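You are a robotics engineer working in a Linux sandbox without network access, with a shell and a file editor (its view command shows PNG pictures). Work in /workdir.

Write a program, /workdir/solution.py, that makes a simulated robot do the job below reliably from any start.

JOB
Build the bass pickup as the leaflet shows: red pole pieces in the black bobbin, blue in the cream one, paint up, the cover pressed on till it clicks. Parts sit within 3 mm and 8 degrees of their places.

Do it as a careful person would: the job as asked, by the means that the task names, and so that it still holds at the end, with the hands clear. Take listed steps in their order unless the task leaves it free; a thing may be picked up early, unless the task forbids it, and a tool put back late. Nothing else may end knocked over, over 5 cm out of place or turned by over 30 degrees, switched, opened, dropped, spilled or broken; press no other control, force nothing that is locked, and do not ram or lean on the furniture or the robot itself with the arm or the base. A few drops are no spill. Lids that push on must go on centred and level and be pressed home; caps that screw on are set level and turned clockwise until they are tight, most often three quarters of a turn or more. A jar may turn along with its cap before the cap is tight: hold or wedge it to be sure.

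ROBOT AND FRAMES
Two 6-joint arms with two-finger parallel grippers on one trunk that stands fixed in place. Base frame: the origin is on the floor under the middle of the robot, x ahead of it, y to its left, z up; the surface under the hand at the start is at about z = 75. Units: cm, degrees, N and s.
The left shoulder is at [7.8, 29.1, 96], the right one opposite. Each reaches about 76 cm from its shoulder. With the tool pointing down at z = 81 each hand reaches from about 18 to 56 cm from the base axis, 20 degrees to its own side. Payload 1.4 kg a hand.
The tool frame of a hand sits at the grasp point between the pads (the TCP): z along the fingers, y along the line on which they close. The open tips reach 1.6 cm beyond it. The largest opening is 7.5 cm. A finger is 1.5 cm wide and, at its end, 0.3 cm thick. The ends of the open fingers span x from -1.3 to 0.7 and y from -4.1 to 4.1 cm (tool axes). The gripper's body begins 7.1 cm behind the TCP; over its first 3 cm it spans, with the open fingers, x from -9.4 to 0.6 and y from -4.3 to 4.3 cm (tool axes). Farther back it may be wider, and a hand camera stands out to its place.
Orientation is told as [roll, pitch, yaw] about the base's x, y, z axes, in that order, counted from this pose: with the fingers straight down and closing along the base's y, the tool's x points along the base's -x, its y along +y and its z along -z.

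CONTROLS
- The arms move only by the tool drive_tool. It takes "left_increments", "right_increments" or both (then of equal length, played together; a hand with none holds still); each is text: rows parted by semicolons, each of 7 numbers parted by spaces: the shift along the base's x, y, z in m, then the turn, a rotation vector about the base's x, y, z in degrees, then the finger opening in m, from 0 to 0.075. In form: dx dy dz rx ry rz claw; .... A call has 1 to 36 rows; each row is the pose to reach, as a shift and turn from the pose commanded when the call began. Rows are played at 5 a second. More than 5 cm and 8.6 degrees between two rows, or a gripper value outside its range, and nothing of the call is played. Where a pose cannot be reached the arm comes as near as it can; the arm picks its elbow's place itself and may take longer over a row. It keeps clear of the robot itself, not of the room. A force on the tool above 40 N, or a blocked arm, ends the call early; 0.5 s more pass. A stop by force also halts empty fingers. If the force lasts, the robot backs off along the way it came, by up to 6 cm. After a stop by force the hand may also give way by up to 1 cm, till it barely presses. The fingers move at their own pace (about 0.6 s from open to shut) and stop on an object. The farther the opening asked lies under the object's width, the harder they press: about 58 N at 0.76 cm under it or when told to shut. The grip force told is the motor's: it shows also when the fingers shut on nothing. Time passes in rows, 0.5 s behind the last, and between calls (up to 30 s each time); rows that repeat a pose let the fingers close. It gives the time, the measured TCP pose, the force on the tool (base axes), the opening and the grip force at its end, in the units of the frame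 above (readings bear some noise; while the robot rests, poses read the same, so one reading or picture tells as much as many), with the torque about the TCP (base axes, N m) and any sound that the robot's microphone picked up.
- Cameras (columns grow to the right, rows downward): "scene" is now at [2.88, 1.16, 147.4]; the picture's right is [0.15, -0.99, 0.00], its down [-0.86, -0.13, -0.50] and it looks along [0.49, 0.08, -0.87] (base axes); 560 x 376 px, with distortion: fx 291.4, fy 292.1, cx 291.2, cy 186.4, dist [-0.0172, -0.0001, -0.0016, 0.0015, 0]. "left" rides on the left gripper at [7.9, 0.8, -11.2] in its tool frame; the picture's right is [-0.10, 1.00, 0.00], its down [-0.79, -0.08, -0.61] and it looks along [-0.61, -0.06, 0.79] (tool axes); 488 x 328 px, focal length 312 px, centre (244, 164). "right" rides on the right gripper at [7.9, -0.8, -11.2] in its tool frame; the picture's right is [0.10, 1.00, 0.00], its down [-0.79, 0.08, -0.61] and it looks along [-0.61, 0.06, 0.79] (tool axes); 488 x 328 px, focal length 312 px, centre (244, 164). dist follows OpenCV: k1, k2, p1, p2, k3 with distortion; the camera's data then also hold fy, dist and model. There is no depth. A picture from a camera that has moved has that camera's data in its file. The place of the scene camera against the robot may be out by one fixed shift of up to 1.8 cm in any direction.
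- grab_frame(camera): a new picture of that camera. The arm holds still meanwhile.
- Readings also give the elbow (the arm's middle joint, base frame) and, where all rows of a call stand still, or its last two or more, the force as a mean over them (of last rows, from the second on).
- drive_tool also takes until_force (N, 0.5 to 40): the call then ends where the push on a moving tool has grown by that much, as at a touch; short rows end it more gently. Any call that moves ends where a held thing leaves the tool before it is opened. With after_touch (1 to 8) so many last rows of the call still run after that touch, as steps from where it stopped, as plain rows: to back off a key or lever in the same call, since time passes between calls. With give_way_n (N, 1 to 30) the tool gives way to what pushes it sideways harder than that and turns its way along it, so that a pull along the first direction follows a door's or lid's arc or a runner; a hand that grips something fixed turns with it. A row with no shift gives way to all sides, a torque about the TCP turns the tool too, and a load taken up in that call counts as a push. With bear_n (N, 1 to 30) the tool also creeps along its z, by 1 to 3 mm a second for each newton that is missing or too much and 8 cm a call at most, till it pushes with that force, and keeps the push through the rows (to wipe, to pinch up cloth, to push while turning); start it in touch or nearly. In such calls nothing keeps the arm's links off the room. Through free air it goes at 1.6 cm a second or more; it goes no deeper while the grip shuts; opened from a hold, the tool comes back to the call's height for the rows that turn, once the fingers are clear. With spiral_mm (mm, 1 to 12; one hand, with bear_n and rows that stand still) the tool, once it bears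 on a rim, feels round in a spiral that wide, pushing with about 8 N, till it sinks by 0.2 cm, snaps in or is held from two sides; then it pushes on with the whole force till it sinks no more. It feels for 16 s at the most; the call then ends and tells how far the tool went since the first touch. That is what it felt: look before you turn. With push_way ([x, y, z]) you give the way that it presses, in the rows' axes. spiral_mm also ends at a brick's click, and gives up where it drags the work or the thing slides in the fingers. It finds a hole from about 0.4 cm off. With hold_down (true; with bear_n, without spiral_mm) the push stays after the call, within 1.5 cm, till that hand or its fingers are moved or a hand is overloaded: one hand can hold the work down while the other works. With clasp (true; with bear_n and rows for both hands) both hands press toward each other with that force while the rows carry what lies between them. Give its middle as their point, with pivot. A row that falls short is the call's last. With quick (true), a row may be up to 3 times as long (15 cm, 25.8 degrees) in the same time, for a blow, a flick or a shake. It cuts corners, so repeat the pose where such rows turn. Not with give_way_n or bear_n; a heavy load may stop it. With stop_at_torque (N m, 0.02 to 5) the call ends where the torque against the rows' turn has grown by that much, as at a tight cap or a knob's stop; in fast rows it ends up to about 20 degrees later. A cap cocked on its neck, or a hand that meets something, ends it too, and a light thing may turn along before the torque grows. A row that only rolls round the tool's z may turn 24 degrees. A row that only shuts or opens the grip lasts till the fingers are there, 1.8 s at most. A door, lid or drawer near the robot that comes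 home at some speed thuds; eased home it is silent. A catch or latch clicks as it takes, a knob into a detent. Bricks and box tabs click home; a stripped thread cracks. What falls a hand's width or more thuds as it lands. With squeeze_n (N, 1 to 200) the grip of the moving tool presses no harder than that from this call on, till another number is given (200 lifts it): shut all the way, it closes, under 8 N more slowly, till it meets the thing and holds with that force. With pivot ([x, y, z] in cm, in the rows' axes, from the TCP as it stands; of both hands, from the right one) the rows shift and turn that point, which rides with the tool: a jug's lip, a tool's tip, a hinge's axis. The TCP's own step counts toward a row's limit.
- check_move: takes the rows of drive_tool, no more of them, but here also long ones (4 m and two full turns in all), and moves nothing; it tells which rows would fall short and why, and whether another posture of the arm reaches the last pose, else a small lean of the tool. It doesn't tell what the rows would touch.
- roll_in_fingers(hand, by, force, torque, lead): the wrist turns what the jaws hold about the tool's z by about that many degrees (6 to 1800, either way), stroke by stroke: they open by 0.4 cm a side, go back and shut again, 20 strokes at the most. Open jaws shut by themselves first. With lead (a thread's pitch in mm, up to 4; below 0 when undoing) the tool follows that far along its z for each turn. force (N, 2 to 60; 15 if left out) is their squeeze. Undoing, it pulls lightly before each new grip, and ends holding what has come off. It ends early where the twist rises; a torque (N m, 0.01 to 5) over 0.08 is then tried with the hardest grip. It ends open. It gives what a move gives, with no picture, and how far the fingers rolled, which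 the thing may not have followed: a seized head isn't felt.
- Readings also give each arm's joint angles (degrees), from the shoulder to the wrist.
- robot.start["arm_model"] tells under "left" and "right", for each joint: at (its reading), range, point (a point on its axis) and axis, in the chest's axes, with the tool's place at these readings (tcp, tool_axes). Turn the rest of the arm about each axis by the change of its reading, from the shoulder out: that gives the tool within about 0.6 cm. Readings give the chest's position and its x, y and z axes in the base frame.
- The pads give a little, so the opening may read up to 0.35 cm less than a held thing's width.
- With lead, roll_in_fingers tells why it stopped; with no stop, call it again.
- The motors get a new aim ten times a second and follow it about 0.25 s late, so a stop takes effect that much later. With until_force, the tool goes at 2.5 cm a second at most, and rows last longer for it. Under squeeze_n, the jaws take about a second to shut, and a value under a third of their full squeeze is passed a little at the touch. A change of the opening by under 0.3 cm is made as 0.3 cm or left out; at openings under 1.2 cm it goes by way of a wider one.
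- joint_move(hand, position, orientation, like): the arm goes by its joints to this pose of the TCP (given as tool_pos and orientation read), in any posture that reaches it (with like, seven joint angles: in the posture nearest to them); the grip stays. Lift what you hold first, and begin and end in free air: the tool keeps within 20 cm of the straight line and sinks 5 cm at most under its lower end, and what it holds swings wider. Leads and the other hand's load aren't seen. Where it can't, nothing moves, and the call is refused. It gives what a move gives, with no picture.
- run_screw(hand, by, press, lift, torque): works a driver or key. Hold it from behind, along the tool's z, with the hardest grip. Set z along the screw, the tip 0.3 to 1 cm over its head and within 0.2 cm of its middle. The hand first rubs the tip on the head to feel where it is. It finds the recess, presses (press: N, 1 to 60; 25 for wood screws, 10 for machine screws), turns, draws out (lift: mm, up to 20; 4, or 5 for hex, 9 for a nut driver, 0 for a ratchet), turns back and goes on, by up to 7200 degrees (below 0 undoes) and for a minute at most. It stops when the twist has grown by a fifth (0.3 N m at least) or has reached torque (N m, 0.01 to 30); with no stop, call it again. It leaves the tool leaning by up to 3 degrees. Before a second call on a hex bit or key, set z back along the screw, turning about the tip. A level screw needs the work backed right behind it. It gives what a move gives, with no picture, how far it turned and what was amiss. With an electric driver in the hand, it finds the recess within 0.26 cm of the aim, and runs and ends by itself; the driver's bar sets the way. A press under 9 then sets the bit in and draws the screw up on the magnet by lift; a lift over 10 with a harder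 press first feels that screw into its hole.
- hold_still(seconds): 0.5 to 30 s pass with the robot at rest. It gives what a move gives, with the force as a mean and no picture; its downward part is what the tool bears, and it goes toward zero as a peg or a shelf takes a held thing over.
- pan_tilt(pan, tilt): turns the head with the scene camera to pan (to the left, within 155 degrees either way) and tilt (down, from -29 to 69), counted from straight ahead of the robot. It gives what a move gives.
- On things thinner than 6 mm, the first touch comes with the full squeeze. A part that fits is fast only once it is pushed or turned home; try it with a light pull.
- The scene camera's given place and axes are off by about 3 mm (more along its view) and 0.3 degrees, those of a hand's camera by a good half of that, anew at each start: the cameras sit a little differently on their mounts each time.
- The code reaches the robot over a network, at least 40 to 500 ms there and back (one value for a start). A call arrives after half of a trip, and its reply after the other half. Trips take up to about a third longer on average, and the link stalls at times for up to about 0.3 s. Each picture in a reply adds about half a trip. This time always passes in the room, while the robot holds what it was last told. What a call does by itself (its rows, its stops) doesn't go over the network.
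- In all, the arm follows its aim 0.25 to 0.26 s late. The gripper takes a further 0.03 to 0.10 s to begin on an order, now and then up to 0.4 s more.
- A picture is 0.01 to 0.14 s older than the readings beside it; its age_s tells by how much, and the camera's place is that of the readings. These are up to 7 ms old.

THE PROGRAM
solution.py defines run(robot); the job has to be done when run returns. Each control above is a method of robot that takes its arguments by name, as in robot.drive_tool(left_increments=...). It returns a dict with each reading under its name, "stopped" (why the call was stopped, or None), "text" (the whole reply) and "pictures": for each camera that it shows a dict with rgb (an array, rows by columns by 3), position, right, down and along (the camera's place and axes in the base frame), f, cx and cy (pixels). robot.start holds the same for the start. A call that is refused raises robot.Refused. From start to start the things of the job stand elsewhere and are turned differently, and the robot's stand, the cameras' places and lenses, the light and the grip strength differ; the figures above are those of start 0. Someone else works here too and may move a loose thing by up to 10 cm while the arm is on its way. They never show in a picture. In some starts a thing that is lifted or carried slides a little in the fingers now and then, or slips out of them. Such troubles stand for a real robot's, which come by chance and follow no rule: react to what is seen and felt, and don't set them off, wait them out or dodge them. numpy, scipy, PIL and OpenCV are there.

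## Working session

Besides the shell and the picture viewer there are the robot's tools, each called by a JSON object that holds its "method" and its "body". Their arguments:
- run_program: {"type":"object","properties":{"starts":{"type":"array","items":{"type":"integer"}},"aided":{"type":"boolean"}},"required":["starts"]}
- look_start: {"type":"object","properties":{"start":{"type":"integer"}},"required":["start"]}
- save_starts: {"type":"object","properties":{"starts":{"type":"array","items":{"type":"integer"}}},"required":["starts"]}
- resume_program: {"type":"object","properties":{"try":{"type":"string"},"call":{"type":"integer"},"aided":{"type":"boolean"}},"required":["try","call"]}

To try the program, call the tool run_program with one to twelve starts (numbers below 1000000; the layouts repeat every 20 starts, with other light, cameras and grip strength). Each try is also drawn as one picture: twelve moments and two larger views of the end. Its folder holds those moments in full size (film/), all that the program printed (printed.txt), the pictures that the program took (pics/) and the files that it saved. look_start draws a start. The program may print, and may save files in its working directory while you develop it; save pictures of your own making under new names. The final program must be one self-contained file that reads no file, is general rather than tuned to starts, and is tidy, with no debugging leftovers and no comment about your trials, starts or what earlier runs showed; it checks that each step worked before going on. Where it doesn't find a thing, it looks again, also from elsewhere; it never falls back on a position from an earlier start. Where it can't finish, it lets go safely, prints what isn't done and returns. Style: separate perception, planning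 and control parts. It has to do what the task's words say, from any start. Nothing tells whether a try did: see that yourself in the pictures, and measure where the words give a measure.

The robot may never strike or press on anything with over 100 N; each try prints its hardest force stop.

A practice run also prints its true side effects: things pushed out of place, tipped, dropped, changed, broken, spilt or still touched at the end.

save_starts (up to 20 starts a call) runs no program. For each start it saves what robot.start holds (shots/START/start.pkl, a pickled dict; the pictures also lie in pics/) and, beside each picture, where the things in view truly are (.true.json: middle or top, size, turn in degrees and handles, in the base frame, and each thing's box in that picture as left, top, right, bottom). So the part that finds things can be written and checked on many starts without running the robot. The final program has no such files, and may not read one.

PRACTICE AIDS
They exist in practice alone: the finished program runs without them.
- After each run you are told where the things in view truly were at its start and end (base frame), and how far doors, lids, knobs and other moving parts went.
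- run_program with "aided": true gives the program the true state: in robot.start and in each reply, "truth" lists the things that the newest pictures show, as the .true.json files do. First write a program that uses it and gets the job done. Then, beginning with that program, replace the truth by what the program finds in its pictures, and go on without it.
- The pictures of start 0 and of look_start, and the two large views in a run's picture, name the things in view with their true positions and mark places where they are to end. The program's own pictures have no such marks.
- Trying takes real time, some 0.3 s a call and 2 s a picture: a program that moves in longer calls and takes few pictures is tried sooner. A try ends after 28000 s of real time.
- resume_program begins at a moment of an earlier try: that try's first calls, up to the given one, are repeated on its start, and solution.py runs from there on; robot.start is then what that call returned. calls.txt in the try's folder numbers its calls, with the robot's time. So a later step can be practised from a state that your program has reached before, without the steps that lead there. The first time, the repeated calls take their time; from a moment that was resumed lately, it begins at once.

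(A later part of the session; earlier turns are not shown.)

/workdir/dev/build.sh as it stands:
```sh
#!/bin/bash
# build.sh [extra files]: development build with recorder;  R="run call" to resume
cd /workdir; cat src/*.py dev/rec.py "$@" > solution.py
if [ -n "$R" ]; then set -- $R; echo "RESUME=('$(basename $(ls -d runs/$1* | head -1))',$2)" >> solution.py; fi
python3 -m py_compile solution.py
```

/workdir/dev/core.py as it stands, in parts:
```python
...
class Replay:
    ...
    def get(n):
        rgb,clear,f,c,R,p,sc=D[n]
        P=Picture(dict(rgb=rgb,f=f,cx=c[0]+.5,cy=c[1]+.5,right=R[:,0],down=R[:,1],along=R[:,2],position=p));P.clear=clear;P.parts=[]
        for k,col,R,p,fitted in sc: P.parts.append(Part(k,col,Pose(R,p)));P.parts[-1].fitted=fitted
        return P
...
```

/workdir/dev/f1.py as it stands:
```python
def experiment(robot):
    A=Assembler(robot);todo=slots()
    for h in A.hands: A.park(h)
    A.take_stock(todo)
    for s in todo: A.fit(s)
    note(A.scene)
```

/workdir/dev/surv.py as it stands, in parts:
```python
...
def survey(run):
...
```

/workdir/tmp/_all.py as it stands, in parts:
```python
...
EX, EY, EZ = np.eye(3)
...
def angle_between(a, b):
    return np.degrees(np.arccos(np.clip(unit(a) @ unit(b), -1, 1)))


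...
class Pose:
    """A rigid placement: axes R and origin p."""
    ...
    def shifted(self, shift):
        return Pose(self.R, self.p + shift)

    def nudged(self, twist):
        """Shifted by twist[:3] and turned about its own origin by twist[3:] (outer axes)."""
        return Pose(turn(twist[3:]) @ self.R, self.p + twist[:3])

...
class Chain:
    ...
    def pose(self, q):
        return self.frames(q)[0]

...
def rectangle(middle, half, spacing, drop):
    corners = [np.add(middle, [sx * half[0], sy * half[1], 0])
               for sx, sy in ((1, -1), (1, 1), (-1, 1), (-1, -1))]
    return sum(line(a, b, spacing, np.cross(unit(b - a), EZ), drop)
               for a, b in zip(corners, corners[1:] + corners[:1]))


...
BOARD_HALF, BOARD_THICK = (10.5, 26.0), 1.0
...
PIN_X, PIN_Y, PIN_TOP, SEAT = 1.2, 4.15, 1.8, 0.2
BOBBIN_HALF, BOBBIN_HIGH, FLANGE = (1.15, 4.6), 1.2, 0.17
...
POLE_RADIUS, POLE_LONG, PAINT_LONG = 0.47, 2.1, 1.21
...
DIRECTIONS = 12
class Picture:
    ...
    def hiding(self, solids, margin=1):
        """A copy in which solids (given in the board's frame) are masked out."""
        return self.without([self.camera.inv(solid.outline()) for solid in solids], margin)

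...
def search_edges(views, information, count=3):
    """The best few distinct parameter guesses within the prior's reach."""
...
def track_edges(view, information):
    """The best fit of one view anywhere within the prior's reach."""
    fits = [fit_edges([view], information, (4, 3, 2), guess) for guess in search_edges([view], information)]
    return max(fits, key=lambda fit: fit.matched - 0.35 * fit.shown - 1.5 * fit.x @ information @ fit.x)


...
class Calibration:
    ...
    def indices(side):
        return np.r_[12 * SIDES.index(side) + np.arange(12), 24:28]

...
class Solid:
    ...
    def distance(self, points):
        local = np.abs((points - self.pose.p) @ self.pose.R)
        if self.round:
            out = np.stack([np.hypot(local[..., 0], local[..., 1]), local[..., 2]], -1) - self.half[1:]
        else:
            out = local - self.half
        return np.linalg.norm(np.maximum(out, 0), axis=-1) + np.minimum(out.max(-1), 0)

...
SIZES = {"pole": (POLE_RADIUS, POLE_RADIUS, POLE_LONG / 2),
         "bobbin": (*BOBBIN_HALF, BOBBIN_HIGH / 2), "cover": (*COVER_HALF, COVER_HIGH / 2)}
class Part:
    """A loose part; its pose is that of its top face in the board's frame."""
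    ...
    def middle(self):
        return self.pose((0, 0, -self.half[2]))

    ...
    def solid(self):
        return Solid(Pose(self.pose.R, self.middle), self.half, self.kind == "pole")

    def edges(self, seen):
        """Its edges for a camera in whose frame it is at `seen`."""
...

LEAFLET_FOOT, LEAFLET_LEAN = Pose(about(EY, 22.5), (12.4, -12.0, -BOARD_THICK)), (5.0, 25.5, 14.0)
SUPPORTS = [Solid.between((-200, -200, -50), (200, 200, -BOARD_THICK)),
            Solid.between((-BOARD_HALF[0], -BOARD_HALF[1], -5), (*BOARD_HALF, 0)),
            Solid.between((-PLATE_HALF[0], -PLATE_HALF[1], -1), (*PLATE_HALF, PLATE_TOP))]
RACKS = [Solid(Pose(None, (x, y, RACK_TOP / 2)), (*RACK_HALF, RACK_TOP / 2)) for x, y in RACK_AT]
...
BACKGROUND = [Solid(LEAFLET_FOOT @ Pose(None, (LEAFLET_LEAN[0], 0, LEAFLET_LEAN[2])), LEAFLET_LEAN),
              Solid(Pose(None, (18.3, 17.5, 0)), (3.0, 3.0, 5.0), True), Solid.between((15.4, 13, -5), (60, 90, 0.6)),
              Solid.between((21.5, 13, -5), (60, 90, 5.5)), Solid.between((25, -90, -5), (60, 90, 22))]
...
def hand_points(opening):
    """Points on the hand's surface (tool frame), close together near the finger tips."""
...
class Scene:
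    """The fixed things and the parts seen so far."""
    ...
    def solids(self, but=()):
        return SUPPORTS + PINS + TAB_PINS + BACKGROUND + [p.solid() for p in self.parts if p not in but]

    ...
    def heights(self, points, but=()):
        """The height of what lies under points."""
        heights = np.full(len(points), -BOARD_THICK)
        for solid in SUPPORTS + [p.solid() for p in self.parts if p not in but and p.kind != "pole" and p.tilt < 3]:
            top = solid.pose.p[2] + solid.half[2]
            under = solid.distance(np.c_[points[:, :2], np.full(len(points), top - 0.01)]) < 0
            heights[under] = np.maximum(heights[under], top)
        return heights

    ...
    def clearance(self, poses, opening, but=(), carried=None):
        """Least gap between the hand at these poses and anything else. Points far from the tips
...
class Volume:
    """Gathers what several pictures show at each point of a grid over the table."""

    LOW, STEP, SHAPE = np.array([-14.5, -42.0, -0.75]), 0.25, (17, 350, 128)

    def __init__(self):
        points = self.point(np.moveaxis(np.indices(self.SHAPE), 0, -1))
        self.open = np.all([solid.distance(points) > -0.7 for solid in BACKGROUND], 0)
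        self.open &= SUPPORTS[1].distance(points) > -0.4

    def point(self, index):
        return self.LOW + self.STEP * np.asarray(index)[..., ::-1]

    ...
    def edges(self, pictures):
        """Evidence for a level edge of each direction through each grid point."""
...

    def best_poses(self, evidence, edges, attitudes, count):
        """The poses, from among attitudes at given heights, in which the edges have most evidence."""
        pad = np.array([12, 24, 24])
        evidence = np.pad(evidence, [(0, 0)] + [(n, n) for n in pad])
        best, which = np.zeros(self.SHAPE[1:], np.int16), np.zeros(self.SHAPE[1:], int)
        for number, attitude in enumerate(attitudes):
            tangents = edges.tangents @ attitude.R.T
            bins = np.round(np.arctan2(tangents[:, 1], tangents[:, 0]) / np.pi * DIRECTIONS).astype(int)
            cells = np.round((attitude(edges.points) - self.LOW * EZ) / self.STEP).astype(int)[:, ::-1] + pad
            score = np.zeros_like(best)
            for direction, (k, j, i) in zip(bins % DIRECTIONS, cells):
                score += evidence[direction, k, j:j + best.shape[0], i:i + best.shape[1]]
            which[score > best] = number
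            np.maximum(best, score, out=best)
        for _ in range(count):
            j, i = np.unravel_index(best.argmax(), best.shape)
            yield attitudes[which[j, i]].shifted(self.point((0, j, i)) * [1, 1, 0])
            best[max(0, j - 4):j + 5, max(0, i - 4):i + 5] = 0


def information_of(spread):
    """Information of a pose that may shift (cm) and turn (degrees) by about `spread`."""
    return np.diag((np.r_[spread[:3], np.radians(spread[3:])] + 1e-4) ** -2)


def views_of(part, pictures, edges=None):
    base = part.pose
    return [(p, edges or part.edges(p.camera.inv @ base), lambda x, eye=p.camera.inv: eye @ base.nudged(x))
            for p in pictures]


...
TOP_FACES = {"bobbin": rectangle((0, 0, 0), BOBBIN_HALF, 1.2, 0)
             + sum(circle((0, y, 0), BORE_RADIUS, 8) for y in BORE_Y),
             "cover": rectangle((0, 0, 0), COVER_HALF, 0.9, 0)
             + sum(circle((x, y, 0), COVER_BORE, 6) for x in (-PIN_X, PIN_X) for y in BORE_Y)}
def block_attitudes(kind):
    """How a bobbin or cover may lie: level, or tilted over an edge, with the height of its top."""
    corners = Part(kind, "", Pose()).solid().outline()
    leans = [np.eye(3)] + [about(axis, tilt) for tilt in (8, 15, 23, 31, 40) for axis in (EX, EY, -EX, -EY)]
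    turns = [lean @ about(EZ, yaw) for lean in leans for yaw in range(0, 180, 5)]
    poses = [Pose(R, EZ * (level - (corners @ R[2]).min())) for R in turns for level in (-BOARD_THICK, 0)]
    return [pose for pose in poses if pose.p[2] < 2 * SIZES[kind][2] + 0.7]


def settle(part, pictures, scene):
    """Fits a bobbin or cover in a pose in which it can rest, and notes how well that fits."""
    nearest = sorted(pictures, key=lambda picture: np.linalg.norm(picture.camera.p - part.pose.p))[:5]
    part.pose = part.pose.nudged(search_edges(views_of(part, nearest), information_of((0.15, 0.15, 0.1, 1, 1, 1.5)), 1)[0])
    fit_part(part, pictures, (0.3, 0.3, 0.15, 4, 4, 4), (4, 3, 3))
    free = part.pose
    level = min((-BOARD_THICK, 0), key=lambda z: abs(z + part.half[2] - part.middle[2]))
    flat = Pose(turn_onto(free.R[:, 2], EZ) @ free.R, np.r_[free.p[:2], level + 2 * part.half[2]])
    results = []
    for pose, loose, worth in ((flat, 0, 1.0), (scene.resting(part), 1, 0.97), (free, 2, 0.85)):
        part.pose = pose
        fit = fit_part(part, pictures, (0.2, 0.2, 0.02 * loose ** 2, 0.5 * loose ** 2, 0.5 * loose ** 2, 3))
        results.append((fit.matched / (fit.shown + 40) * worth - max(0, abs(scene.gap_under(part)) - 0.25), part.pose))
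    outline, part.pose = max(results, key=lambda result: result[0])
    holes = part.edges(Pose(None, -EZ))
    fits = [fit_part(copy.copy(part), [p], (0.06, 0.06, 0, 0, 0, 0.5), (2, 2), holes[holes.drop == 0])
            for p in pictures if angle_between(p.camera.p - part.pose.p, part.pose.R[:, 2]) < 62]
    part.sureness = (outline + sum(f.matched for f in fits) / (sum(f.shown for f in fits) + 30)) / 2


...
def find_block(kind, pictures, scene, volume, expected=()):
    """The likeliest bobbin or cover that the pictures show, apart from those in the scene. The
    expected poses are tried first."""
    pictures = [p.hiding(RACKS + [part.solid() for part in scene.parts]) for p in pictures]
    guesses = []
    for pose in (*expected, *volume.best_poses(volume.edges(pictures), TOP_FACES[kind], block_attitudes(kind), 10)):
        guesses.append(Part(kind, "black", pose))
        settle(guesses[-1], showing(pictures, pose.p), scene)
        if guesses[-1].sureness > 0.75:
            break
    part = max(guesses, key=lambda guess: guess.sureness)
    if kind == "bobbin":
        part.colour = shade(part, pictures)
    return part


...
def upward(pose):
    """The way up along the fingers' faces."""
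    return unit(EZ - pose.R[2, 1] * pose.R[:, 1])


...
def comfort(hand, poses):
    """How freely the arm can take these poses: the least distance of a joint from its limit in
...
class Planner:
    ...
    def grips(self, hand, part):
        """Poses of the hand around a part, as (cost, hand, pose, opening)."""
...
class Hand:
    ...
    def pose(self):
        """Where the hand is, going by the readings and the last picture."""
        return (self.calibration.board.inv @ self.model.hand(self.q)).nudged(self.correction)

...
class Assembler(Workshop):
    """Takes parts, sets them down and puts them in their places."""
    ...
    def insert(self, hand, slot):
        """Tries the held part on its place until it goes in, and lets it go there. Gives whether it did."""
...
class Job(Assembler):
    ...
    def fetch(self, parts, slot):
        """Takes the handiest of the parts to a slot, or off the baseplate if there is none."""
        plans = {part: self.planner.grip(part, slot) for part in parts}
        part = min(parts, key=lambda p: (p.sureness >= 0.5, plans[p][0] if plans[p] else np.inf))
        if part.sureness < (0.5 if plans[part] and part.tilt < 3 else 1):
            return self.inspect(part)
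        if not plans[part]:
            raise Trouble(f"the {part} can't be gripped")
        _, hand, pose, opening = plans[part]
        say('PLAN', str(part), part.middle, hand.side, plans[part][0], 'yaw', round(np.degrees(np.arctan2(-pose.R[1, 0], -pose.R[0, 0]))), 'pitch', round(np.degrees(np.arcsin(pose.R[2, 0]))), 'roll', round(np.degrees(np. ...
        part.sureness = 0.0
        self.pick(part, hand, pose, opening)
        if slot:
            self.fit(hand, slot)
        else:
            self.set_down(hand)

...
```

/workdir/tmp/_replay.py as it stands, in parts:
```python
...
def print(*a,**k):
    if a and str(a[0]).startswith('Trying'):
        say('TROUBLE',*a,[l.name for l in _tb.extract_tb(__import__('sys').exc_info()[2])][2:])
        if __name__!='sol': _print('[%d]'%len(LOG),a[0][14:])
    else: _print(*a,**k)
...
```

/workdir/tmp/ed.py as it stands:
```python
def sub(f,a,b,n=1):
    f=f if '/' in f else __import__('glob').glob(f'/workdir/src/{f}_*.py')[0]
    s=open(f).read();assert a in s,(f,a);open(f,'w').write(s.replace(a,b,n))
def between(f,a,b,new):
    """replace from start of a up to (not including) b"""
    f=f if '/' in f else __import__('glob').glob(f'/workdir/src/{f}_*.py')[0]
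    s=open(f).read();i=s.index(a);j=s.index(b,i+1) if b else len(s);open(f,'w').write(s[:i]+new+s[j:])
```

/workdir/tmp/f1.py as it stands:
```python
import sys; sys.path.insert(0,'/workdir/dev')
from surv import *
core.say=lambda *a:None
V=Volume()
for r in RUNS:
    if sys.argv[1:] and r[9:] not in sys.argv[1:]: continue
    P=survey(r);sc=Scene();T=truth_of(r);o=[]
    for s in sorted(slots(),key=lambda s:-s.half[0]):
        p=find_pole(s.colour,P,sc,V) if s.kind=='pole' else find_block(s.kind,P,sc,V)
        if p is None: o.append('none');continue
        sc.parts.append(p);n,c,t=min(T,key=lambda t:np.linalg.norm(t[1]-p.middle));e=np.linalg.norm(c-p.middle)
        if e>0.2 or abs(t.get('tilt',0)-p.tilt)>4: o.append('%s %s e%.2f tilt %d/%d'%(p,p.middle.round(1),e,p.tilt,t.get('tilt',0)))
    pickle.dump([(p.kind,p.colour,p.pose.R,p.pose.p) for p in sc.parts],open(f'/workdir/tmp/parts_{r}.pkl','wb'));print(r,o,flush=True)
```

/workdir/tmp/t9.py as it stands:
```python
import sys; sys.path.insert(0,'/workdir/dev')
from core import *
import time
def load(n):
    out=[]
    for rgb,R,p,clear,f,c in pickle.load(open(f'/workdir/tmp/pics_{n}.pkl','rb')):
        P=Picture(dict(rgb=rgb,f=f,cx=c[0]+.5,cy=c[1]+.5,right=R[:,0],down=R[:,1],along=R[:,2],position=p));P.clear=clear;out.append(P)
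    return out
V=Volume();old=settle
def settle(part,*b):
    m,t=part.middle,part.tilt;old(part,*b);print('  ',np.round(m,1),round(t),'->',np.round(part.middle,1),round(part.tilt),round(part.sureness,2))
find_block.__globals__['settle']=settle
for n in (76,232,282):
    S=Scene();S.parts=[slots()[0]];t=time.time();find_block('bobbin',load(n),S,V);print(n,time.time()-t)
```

View /workdir/tmp/a.png

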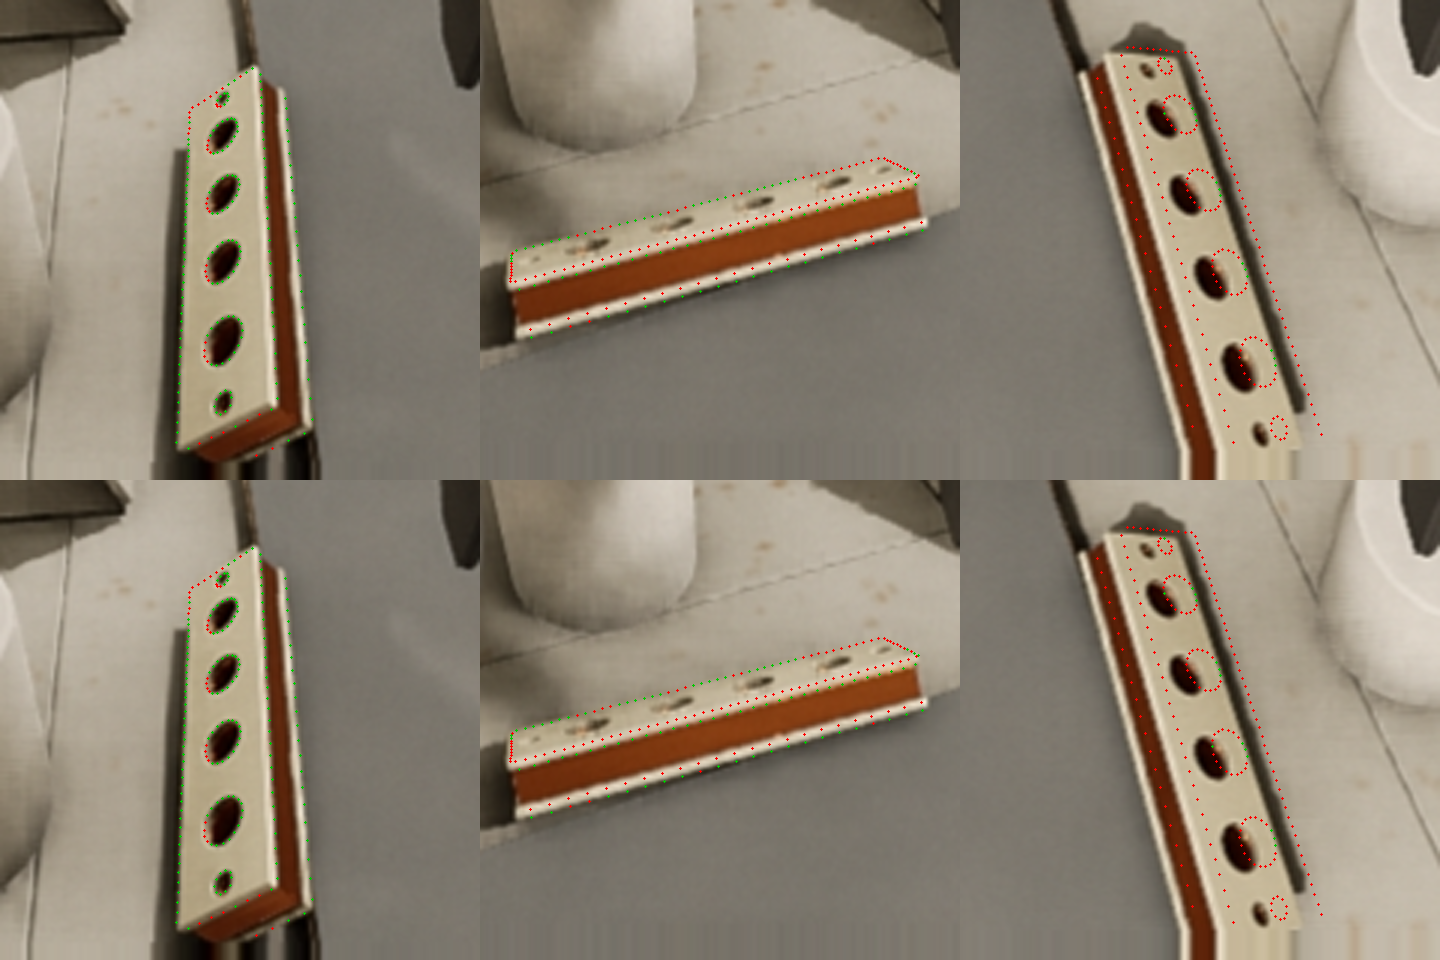

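```bash
cd /workdir && cat > tmp/e5.py <<'EOF'
import sys; sys.path.insert(0,'/workdir/tmp')
from ed import *
between('f','    holes = part.edges(Pose(None, -EZ))','    part.sureness = (outline','''    holes = part.edges(Pose(None, -EZ))
    facing = [p for p in pictures if angle_between(p.camera.p - part.pose.p, part.pose.R[:, 2]) < 62]
    fits = [track_edges(view, information_of((0.14, 0.14, 0, 0, 0, 0.5)))
            for view in views_of(part, facing[:6], holes[holes.drop == 0])]
''')
sub('f','''    nearest = sorted(pictures, key=lambda picture: np.linalg.norm(picture.camera.p - part.pose.p))[:5]
    part.pose = part.pose.nudged(search_edges(views_of(part, nearest), information_of((0.15, 0.15, 0.1, 1, 1, 1.5)), 1)[0])
''','''    pictures = sorted(pictures, key=lambda picture: np.linalg.norm(picture.camera.p - part.pose.p))
    start, = search_edges(views_of(part, pictures[:5]), information_of((0.15, 0.15, 0.1, 1, 1, 1.5)), 1)
    part.pose = part.pose.nudged(start)
''')
sub('f','block_attitudes(kind), 10))','block_attitudes(kind), 14))')
sub('k','''        if part.sureness < (0.5 if plans[part] and part.tilt < 3 else 1):''','''        if part.sureness < (0.5 if plans[part] and (part.kind != "pole" or part.tilt < 3) else 1):''')
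EOF
python3 tmp/e5.py && dev/build.sh && python3 tmp/t9.py | sort -k1,1 -s | awk '{ if ($NF>0.3) print }' | cut -c1-90; time python3 tmp/f1.py
```

```text
   [ -2.3 -29.    1.2] 8 -> [ -2.  -29.3   0.6] 0 0.43
   [ -2.2 -28.9   1.1] 8 -> [ -2.  -29.2   0.6] 0 0.39
   [11.1 14.8  0.2] 40 -> [11.4 14.7  0.2] 41 0.41
   [11.1 13.   0.2] 40 -> [11.3 12.9  0.4] 52 0.33
   [11.1 16.2  0.5] 40 -> [11.5 16.5  0.2] 42 0.38
   [11.4 16.5  0.2] 40 -> [11.6 16.6  0.1] 39 0.53
   [11.4 18.2  0.2] 40 -> [11.7 18.5  0.1] 35 0.35
   [11.4 16.5  0.2] 40 -> [11.5 16.5  0.2] 40 0.68
   [11.4 14.8  0.2] 40 -> [11.4 14.7  0.2] 44 0.5
   [11.4 18.2  0.2] 40 -> [11.7 18.4  0.2] 39 0.47
232 2.8476722240448
282 5.022526025772095
76 1.6751306056976318
015_start0 []
015_start1 []
015_start2 []
015_start3 []
015_start4 []
015_start5 []
016_start11 ['black bobbin [ 9.8 16.7  0.6] e1.75 tilt 0/40']
016_start12 ['cream bobbin [-6.9 32.7 -0.4] e0.27 tilt 0/0', 'black bobbin [12.3 21.  -0. ] e0.24 tilt 29/27']
016_start14 ['red pole [-5.8 28.8  0. ] e0.23 tilt 0/0']
016_start17 []
016_start18 []
016_start19 []
016_start6 ['blue pole [  2.9 -27.5  -0.5] e0.04 tilt 55/90']
016_start8 []
016_start9 ['red pole [-7.9 28.3  0.1] e0.24 tilt 0/0']
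real	1m52.280s
user	1m50.606s
sys	0m0.719s
```

```bash
cd /workdir && cat > tmp/t11.py <<'EOF'
import sys; sys.path.insert(0,'/workdir/dev')
from surv import *
core.say=lambda *a:None
V=Volume();old=settle
def st(part,*b):
    m,t=part.middle,part.tilt;old(part,*b);print('  ',np.round(m,1),round(t),'->',np.round(part.middle,1),round(part.tilt),round(part.sureness,2))
r=sys.argv[1];P=survey(r);sc=Scene()
for k in ('cover','bobbin','bobbin'):
    if len(sc.parts)==2: find_block.__globals__['settle']=st
    sc.parts.append(find_block(k,P,sc,V))
EOF
python3 tmp/t11.py 016_start11; mv src src_new; cp -r bak/src_c6a src; python3 tmp/f1.py 6 11 12; rm -r src; mv src_new src
```

```text
   [ 12.4 -20.5   1.2] 40 -> [ 12.4 -20.9  -0.4] 0 0.25
   [ 12.4 -11.    1.2] 40 -> [ 12.4 -10.7  -0.4] 0 0.24
   [12.4 -9.8  1.2] 40 -> [12.4 -9.5 -0.4] 0 0.25
   [ 12.4 -21.8   1.2] 40 -> [ 12.4 -21.3  -0.4] 0 0.24
   [ 9.1 15.5  1.2] 40 -> [ 9.3 15.6  1.2] 55 0.23
   [12.4 -8.5  1.2] 40 -> [12.4 -8.4 -0.4] 0 0.23
   [ 12.4 -16.8   1.2] 40 -> [ 12.4 -16.8  -0.4] 0 0.23
   [12.4 -6.5  1.2] 40 -> [12.5 -6.4 -0.4] 0 0.2
   [ 9.1 17.2  1.2] 40 -> [ 9.4 17.   1.2] 53 0.23
   [ 12.4 -15.5   1.2] 40 -> [ 12.4 -15.7  -0.4] 0 0.22
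   [ 12.4 -13.2   1.2] 40 -> [ 12.4 -13.5  -0.4] 0 0.22
   [10.4 17.   1.2] 40 -> [ 9.8 16.7  0.6] 0 0.31
   [ 12.4 -23.    1.2] 40 -> [ 12.4 -23.   -0.4] 0 0.23
   [ 12.4 -19.    1.2] 40 -> [ 12.4 -18.9  -0.4] 0 0.24
016_start11 ['cream bobbin [11.2 16.6  0.2] e0.30 tilt 52/40']
016_start12 ['cream bobbin [-6.9 32.7 -0.4] e0.27 tilt 0/0', 'black bobbin [12.3 21.  -0. ] e0.24 tilt 29/27']
016_start6 ['blue pole [  2.9 -27.5  -0.5] e0.04 tilt 55/90']
```

```bash
cd /workdir && cat > tmp/e6.py <<'EOF'
import sys; sys.path.insert(0,'/workdir/tmp')
from ed import *
sub('f','0.25, (17, 350, 128)','0.25, (23, 350, 128)')
between('f','    def best_poses(self, evidence','def information_of','''    def best_poses(self, pictures, kind, scene, count):
        """The poses in which a bobbin or cover can lie and the edges of its top have most evidence."""
        pad, shape, edges = np.array([12, 24, 24]), self.SHAPE[1:], TOP_FACES[kind]
        evidence = np.pad(self.edges(pictures), [(0, 0)] + [(n, n) for n in pad])
        ground = self.point(np.moveaxis(np.indices((1, *shape)), 0, -1)).reshape(-1, 3)
        floor = np.pad(np.round(scene.heights(ground).reshape(shape) / self.STEP).astype(np.int8), pad[1], "edge")
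        foot = rectangle((0, 0, -2 * SIZES[kind][2]), np.subtract(SIZES[kind][:2], 0.15), 2.3, 0).points

        def cells(points):
            return np.round(points / self.STEP).astype(int)[:, ::-1] + pad
        attitudes = block_attitudes(kind)
        best, which = np.zeros(shape, np.int16), np.zeros(shape, int)
        for number, attitude in enumerate(attitudes):
            gap = np.min([np.int8(k - pad[0]) - floor[j:j + shape[0], i:i + shape[1]] for k, j, i in cells(attitude(foot))], 0)
            rests = np.abs(gap) < 2
            if rests.any():
                tangents = edges.tangents @ attitude.R.T
                bins = np.round(np.arctan2(tangents[:, 1], tangents[:, 0]) / np.pi * DIRECTIONS).astype(int) % DIRECTIONS
                score = rests * sum(evidence[direction, k, j:j + shape[0], i:i + shape[1]]
                                    for direction, (k, j, i) in zip(bins, cells(attitude(edges.points) - self.LOW * EZ)))
                which[score > best] = number
                np.maximum(best, score, out=best)
        for _ in range(count):
            j, i = np.unravel_index(best.argmax(), shape)
            yield attitudes[which[j, i]].shifted(self.point((0, j, i)) * [1, 1, 0])
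            best[max(0, j - 4):j + 5, max(0, i - 4):i + 5] = 0


''')
between('f','    poses = [Pose(R, EZ * (level - (corners @ R[2]).min()))','def settle','''    poses = [Pose(R, EZ * (level - (corners @ R[2]).min())) for R in turns
             for level in (-BOARD_THICK, 0, 0.7, SEAT + BOBBIN_HIGH, SEAT + POLE_LONG)]
    return [pose for pose in poses if pose.p[2] < (2 * SIZES[kind][2] + 0.7 if np.abs(pose.R[2, 1]) > 0.4 else 4.5)]


''')
sub('f','''    pictures = [p.hiding(RACKS + [part.solid() for part in scene.parts]) for p in pictures]
    guesses = []
    for pose in (*expected, *volume.best_poses(volume.edges(pictures), TOP_FACES[kind], block_attitudes(kind), 14)):''','''    known = [part.solid() for part in scene.parts if kind != "cover" or not part.fitted]
    pictures = [p.hiding(RACKS + known) for p in pictures]
    guesses = []
    for pose in itertools.chain(expected, volume.best_poses(pictures, kind, scene, 14)):''')
sub('e','''[p.solid() for p in self.parts if p not in but and p.kind != "pole" and p.tilt < 3]''','''[p.solid() for p in self.parts if p not in but and (p.fitted or p.kind != "pole" and p.tilt < 3)]''')
EOF
python3 tmp/e6.py && dev/build.sh && time python3 tmp/t11.py 016_start11 && python3 tmp/t9.py | awk '{ if ($NF>0.3) print }' | cut -c1-90
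```

```text
   [ 9.4 17.8  1.2] 40 -> [10.  17.7  0.6] 0 0.21
   [ 9.7 16.5  1.3] 31 -> [ 9.7 16.7  1.4] 36 0.22
   [11.4 16.5  0.2] 40 -> [11.5 16.5  0.2] 42 0.36
   [11.4 18.   0.2] 40 -> [11.6 17.9  0.1] 43 0.27
   [ 12.4 -21.5   1.2] 40 -> [ 12.5 -21.3   1.2] 45 0.21
   [ 12.4 -20.2   1.2] 40 -> [ 12.6 -20.4   1.1] 45 0.22
   [10.4 15.2  0.3] 31 -> [11.2 15.5  0.3] 38 0.15
   [ 12.4 -24.5   1.2] 40 -> [ 12.7 -24.6   1. ] 45 0.22
   [ 8.4 16.5  2.2] 40 -> [ 9.3 16.7  1.3] 54 0.24
   [ 12.4 -10.2   1.2] 40 -> [ 12.4 -10.5   1.3] 48 0.18
   [12.4 -8.5  1.2] 40 -> [12.5 -8.8  1.1] 46 0.14
   [ 9.1 15.2  1.4] 40 -> [ 9.7 15.6  1.4] 42 0.17
   [ 12.4 -18.8   1.2] 40 -> [ 12.7 -18.9   1. ] 45 0.21
   [ 12.4 -15.    1.2] 40 -> [ 12.6 -15.    1.1] 39 0.2
   [11.4 16.5  0.2] 40 -> [11.6 16.6  0.1] 39 0.53
   [11.4 18.2  0.2] 40 -> [11.7 18.5  0.1] 35 0.35
   [11.1 14.8  0.2] 40 -> [11.4 14.7  0.2] 41 0.41
   [11.1 13.   0.2] 40 -> [11.3 12.9  0.4] 52 0.33
76 2.514643907546997
   [ -1.9 -29.2   0.2] 8 -> [ -2.  -29.    0.7] 6 0.34
   [11.1 16.2  0.5] 40 -> [11.5 16.5  0.2] 42 0.38
   [11.4 17.5  0.2] 40 -> [11.5 16.5  0.1] 42 0.33
232 3.7970430850982666
   [11.4 16.5  0.2] 40 -> [11.5 16.5  0.2] 40 0.68
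   [11.4 14.8  0.2] 40 -> [11.4 14.7  0.2] 44 0.5
   [11.4 18.2  0.2] 40 -> [11.7 18.4  0.2] 39 0.47
282 6.026983737945557
real	0m8.853s
user	0m8.544s
sys	0m0.415s
```

```bash
cd /workdir && cat > tmp/e7.py <<'EOF'
import sys; sys.path.insert(0,'/workdir/tmp')
from ed import *
between('f','            gap = np.min([np.int8(k','            if rests.any():','''            rim = cells(attitude(foot))
            gaps = np.array([np.int8(k - pad[0]) - floor[j:j + shape[0], i:i + shape[1]] for k, j, i in rim])
            rests = (np.abs(gaps.min(0)) < 2) & (gaps[rim[:, 0] >= rim[:, 0].mean()].min(0) < 4)
''')
EOF
python3 tmp/e7.py && dev/build.sh && time python3 tmp/t11.py 016_start11; (python3 tmp/f1.py > tmp/f1.txt; python3 tmp/p1.py 0 1 2 3 4 5 11 > tmp/p1a.txt 2>&1) & sleep 200; cat tmp/f1.txt; python3 tmp/p1.py 12 14 17 18 19 6 8 9 > tmp/p1b.txt 2>&1; wait; cat tmp/p1a.txt tmp/p1b.txt
```

```text
   [ 9.4 17.8  1.2] 40 -> [10.  17.7  0.6] 0 0.21
   [11.4 16.5  0.2] 40 -> [11.5 16.5  0.2] 42 0.36
   [11.4 18.   0.2] 40 -> [11.6 17.9  0.1] 43 0.27
   [ 9.4 16.5  1.2] 40 -> [ 9.7 16.7  1.4] 37 0.21
   [10.4 15.2  0.3] 31 -> [11.2 15.5  0.3] 38 0.15
   [-12.1 -17.   -0.2] 8 -> [-12.3 -17.   -0.2] 15 0.25
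   [ 9.4 19.   1.2] 40 -> [ 9.4 18.1  1.1] 47 0.2
   [-11.6 -18.8  -0. ] 15 -> [-11.8 -18.8   0.2] 19 0.27
   [ 9.7 14.   0.9] 31 -> [10.5 14.   0.6] 0 0.17
   [10.8 19.2  0.2] 23 -> [11.1 18.7  0.3] 40 0.15
   [ 12.1 -24.5   0.2] 40 -> [ 12.6 -24.6   0.1] 45 0.21
   [-12.  -20.2  -0.4] 0 -> [-11.8 -19.9  -0.4] 0 0.25
   [ 11.8 -21.8   0.1] 31 -> [ 11.9 -21.6   0.1] 40 0.21
   [ 12.1 -23.2   0.2] 40 -> [ 12.6 -22.9   0.1] 45 0.22
015_start0 []
015_start1 []
015_start2 []
015_start3 []
015_start4 []
015_start5 []
016_start11 []
016_start12 ['cream bobbin [-6.9 32.7 -0.4] e0.27 tilt 0/0', 'black bobbin [12.3 21.  -0. ] e0.24 tilt 29/27']
016_start14 ['red pole [-5.8 28.8  0. ] e0.23 tilt 0/0']
016_start17 []
016_start18 []
016_start19 []
016_start6 ['blue pole [  2.9 -27.5  -0.5] e0.04 tilt 55/90']
016_start8 []
016_start9 ['red pole [-7.9 28.3  0.1] e0.24 tilt 0/0']
0 12s l3 l17 l7 l8 l1 l30 l9 r9 r7 r19 r6
1 52s l12 l14 l15 l11 l10 l8 r11 r8 r43(y-4 p-43 r0)>[-7,0 t6]r12(y38 p-10 r0) r22(y-2 p-28 r0)>[-7,-2 t90]r35(y125 p38 r0)>[-7,-2 t6]r10(y35 p-10 r0) r10
2 30s l45(y70 p-5 r5)>[7,12 t12]l2(y77 p0 r-0) l4 l6 l2 l7 l6 r10 r10 r7 r16(y-6 p-1 r0)>[-7,-5 t90]r38(y142 p38 r0)>[-7,-5 t6]l9(y-46 p0 r0) r8
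3 51s l1 l4 l3 l3 l8 l21(y3 p-28 r0)>[-7,5 t90]l35(y46 p38 r0)>[-7,5 t6]l6(y-29 p0 r0) l7 r9 r8 r9 r12
4 4s l11 l10 r10 r13 l9 l6 r8 r11 r2 r3 r1
5 6s l6 l9 l8 l6 l5 l8 l12 r11 r6 r8 r8
11 28s l2 l96(y91 p23 r12)>[7,12 t30]l6(y-112 p0 r0) l13 l5 l2 l2 l11 r11 r10 r20(y-1 p11 r0)>[1,-12 t90]r33(y140 p38 r0)>[1,-12 t6]r6(y35 p0 r0) r1
12 16s l51(y100 p11 r18)>[7,15 t12]l3(y-109 p-0 r0) l5 l8 l4 l2 l2 r13 l20 r5 r8 r2
14 97s l7 l7 r9 l9 l3 l2 r6 r2 r17(y1 p14 r0)>[7,-7 t90]r43(y90 p-43 r0)>[7,8 t6]l6(y-65 p0 r0) r28(y-96 p38 r0)>[-7,-5 t6]r8(y47 p0 r0) r3
17 7s l12 l15 r11 r12 l14 l9 r7 r4 r3 r32(y-89 p38 r0)>[7,-8 t6]r8(y19 p-10 r0) r1
18 17s l12 l9 r11 -> l8 l11 r4 r2 r4 r5 r1
19 13s l1 l5 l4 l3 l2 l4 l9 l8 r9 l17(y0 p-1 r0)>[-7,2 t90]l35(y-142 p38 r0)>[-7,2 t6]l7(y-37 p0 r0) r8
6 6s l6 l7 l7 l8 l5 l5 r10 r9 r6 r5 r8
8 24s l13 l14 r12 r12 l11 l9 r6 r2 r2 r20(y4 p-28 r0)>[-7,-5 t90]r36(y105 p38 r0)>[-7,-5 t6]r6(y30 p0 r0) r1
9 110s l4 l6 r10 l7 l5 l3 r17 r2 r2 r20(y0 p14 r0)>[-7,-5 t90]r44(y92 p-43 r0)>[1,12 t6]l7(y-34 p0 r0) r3
real	0m9.295s
user	0m8.425s
sys	0m0.474s
```

```bash
cd /workdir && cat > tmp/p2.py <<'EOF'
import sys; sys.path.insert(0,'/workdir/dev')
from surv import *
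r='016_start18';R=Replay(r);A=Assembler(R);T=R.NOTES[-1][1][1];A.calibration.state[24:26]=[t['centre'][:2] for t in T if t['name']=='pickup baseplate'][0]
print([(t['name'],t['centre'],t.get('size'),t.get('turn')) for t in T if t['name'] in('pickup leaflet','paper roll')])
A.scene.parts[:]=[Part(k,c,Pose(R_,p)) for k,c,R_,p in pickle.load(open(f'/workdir/tmp/parts_{r}.pkl','rb'))]
part=[p for p in A.scene.parts if p.middle[0]>13][0];print(part.middle);out=[]
names={id(s):n for n,L in dict(SUP=SUPPORTS,BG=BACKGROUND).items() for n,s in [(n+str(i),s) for i,s in enumerate(L)]}
for h in A.hands:
  for c,_,pose,op in A.planner.grips(h,part):
    poses=[pose.shifted(upward(pose)*k) for k in (0,.7,1.5,3)];gap=A.scene.clearance(poses,op,[part])
    if gap>-0.4:
        P=np.vstack([p(hand_points(round(op,1))) for p in poses]);s=min(A.scene.solids([part]),key=lambda s:s.distance(P).min())
        out.append((round(gap,2),h.side,round(np.degrees(np.arctan2(-pose.R[1,0],-pose.R[0,0]))),round(np.degrees(np.arcsin(pose.R[2,0]))),round(op,1),round(comfort(h,poses)),names.get(id(s)),P[s.distance(P).argmin()].round(1)))
for o in sorted(out,key=lambda o:-o[0])[:25]: print(*o)
EOF
python3 tmp/p2.py; grep -h "PLAN red" runs/025_start18/say.txt; grep -ho "pickup leaflet[^}]*" shots/*/*.true.json 2>/dev/null | head -3
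```

```text
[('pickup leaflet', [59.4, -15.0, 88.1], [38.0, 15.7, 26.1], None), ('paper roll', [57.5, 10.5, 77.8], [5.2, 5.2, 5.7], None)]
[13.995 14.027  0.05 ]
0.01 left -56 -43 2.3 64 BG0 [13.4 12.9  1.4]
-0.03 right 128 35 2.3 -90 BG0 [13.4 12.9  1.3]
-0.05 right -67 -43 1.7 -90 BG0 [13.5 13.1  1.4]
-0.07 left -56 -43 2.3 64 BG0 [13.4 12.9  1.2]
-0.07 right -52 -43 2.3 -90 BG0 [13.5 12.8  1.4]
-0.09 left -56 -35 2.3 62 BG0 [13.4 12.8  1.3]
-0.11 left -71 -43 1.7 55 BG0 [13.4 13.1  1.2]
-0.11 left -71 -43 1.7 55 BG0 [13.3 13.5  1.1]
-0.11 right 128 35 2.3 -90 BG0 [13.4 12.9  1.1]
-0.13 right -67 -43 1.7 -90 BG0 [13.5 13.1  1.2]
-0.15 right -67 -43 2.3 -90 BG1 [15.2 17.5  4.7]
-0.15 right -67 -43 2.3 -90 BG1 [15.2 17.5  4.9]
-0.15 right -52 -43 2.3 -90 BG0 [13.5 12.8  1.2]
-0.17 left -56 -35 2.3 62 BG0 [13.4 12.8  1.1]
-0.17 right -52 -35 2.3 -90 BG0 [13.5 12.8  1.3]
-0.18 right 113 35 1.7 -90 BG0 [13.4 13.3  1.1]
-0.18 right 113 35 1.7 -90 BG0 [13.4 13.3  1.3]
-0.22 left -56 -43 1.7 64 BG0 [13.7 13.   1.4]
-0.25 right -52 -35 2.3 -90 BG0 [13.5 12.8  1.1]
-0.25 right 128 35 1.7 -90 BG0 [13.6 13.1  1.3]
-0.29 left -41 -43 2.3 73 BG0 [13.7 12.7  1.4]
-0.29 right -52 -43 1.7 -90 BG0 [13.7 13.   1.4]
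-0.3 left -56 -43 1.7 64 BG0 [13.7 13.   1.2]
-0.31 right 143 35 2.3 -90 BG0 [13.7 12.8  1.3]
-0.32 left -71 -43 2.3 55 BG1 [15.4 17.2  4.5]
[93] PLAN red pole [12.68 21.94  0.05] left 8.79 yaw -19 pitch -20 roll 0 2.3
[116] PLAN red pole [-1.07  9.61  1.05] right 9.34 yaw 1 pitch 0 roll 0 2.3
[143] PLAN red pole [-11.49  24.63   0.05] left 11.26 yaw -46 pitch -10 roll 0 2.3
[167] PLAN red pole [14.   13.99  0.05] left 76.82 yaw -57 pitch -43 roll 0 2.3
[190] PLAN red pole [6.94 7.89 1.05] left 9.09 yaw -37 pitch -10 roll 0 2.3
```

```bash
cd /workdir && ls; ls shots | head -30 | tr '\n' ' '; python3 - <<'EOF'
import glob,json,numpy as np
for d in sorted(glob.glob('/workdir/shots/*'),key=lambda s:int(s.split('/')[-1])):
    T={}
    for f in glob.glob(d+'/**/*.true.json',recursive=True):
        j=json.load(open(f));j=j if isinstance(j,list) else j.get('things',j)
        for t in j: T[t['name']]=t
    b=T.get('pickup baseplate') or T.get('pickup work board');l=T.get('pickup leaflet')
    if b and l:
        k='centre' if 'centre' in b else 'middle'
        print(d[15:],np.round(np.subtract(l[k],b[k])[:2],1),{x:v for x,v in l.items() if x in('size','turn','yaw','turned','turn_deg')},end=' | ')
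EOF
```

```text
__pycache__
bak
dev
pics
runs
shots
solution.py
src
start0
tmp
0 1 10 11 12 13 14 15 16 17 18 19 2 3 4 5 6 7 8 9 0 [20.4 -8.4] {'size': [38.0, 15.7, 26.1], 'yaw': -92.0} | 1 [20.8 -9. ] {'size': [38.0, 15.7, 26.1], 'yaw': -90.0} | 2 [21.2 -9.3] {'size': [38.0, 15.7, 26.1], 'yaw': -91.0} | 3 [20.3 -9.9] {'size': [38.0, 15.7, 26.1], 'yaw': -89.0} | 4 [ 20.6 -11.7] {'size': [38.0, 15.7, 26.1], 'yaw': -89.0} | 5 [ 20.8 -10.3] {'size': [38.0, 15.7, 26.1], 'yaw': -91.0} | 6 [20.5 -9.6] {'size': [38.0, 15.7, 26.1], 'yaw': -91.0} | 7 [21.5 -9.4] {'size': [38.0, 15.7, 26.1], 'yaw': -93.0} | 8 [20.8 -9. ] {'size': [38.0, 15.7, 26.1], 'yaw': -90.0} | 9 [ 20.7 -10.7] {'size': [38.0, 15.7, 26.1], 'yaw': -88.0} | 10 [ 20.8 -17.5] {'size': [38.0, 15.7, 26.1], 'yaw': -89.0} | 11 [ 21.8 -11.7] {'size': [38.0, 15.7, 26.1], 'yaw': -90.0} | 12 [ 21.5 -13.5] {'size': [38.0, 15.7, 26.1], 'yaw': -93.0} | 13 [ 21.4 -10.2] {'size': [38.0, 15.7, 26.1], 'yaw': -89.0} | 14 [21.5 -9.4] {'size': [38.0, 15.7, 26.1], 'yaw': -90.0} | 15 [20.8 -9. ] {'size': [38.0, 15.7, 26.1], 'yaw': -90.0} | 17 [20.8 -9. ] {'size': [38.0, 15.7, 26.1], 'yaw': -90.0} | 18 [20.2 -8. ] {'size': [38.0, 15.7, 26.1], 'yaw': -90.0} | 19 [21.4 -9.2] {'size': [38.0, 15.7, 26.1], 'yaw': -88.0} | 
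```

```bash
cd /workdir && python3 - <<'EOF'
import sys; sys.path.insert(0,'/workdir/tmp')
from ed import *
sub('e','(12.4, -12.0, -BOARD_THICK)), (5.0, 25.5, 14.0)','(12.4, -12.7, -BOARD_THICK)), (5.0, 24.8, 14.0)')
sub('e','(3.0, 3.0, 5.0), True)','(2.9, 2.9, 4.9), True)')
EOF
dev/build.sh; python3 tmp/p1.py 18; cp -r src bak/src_c6b
```

```text
18 5s l12 l9 r11 l18 l8 l11 r4 r2 r4 r5 r1
```

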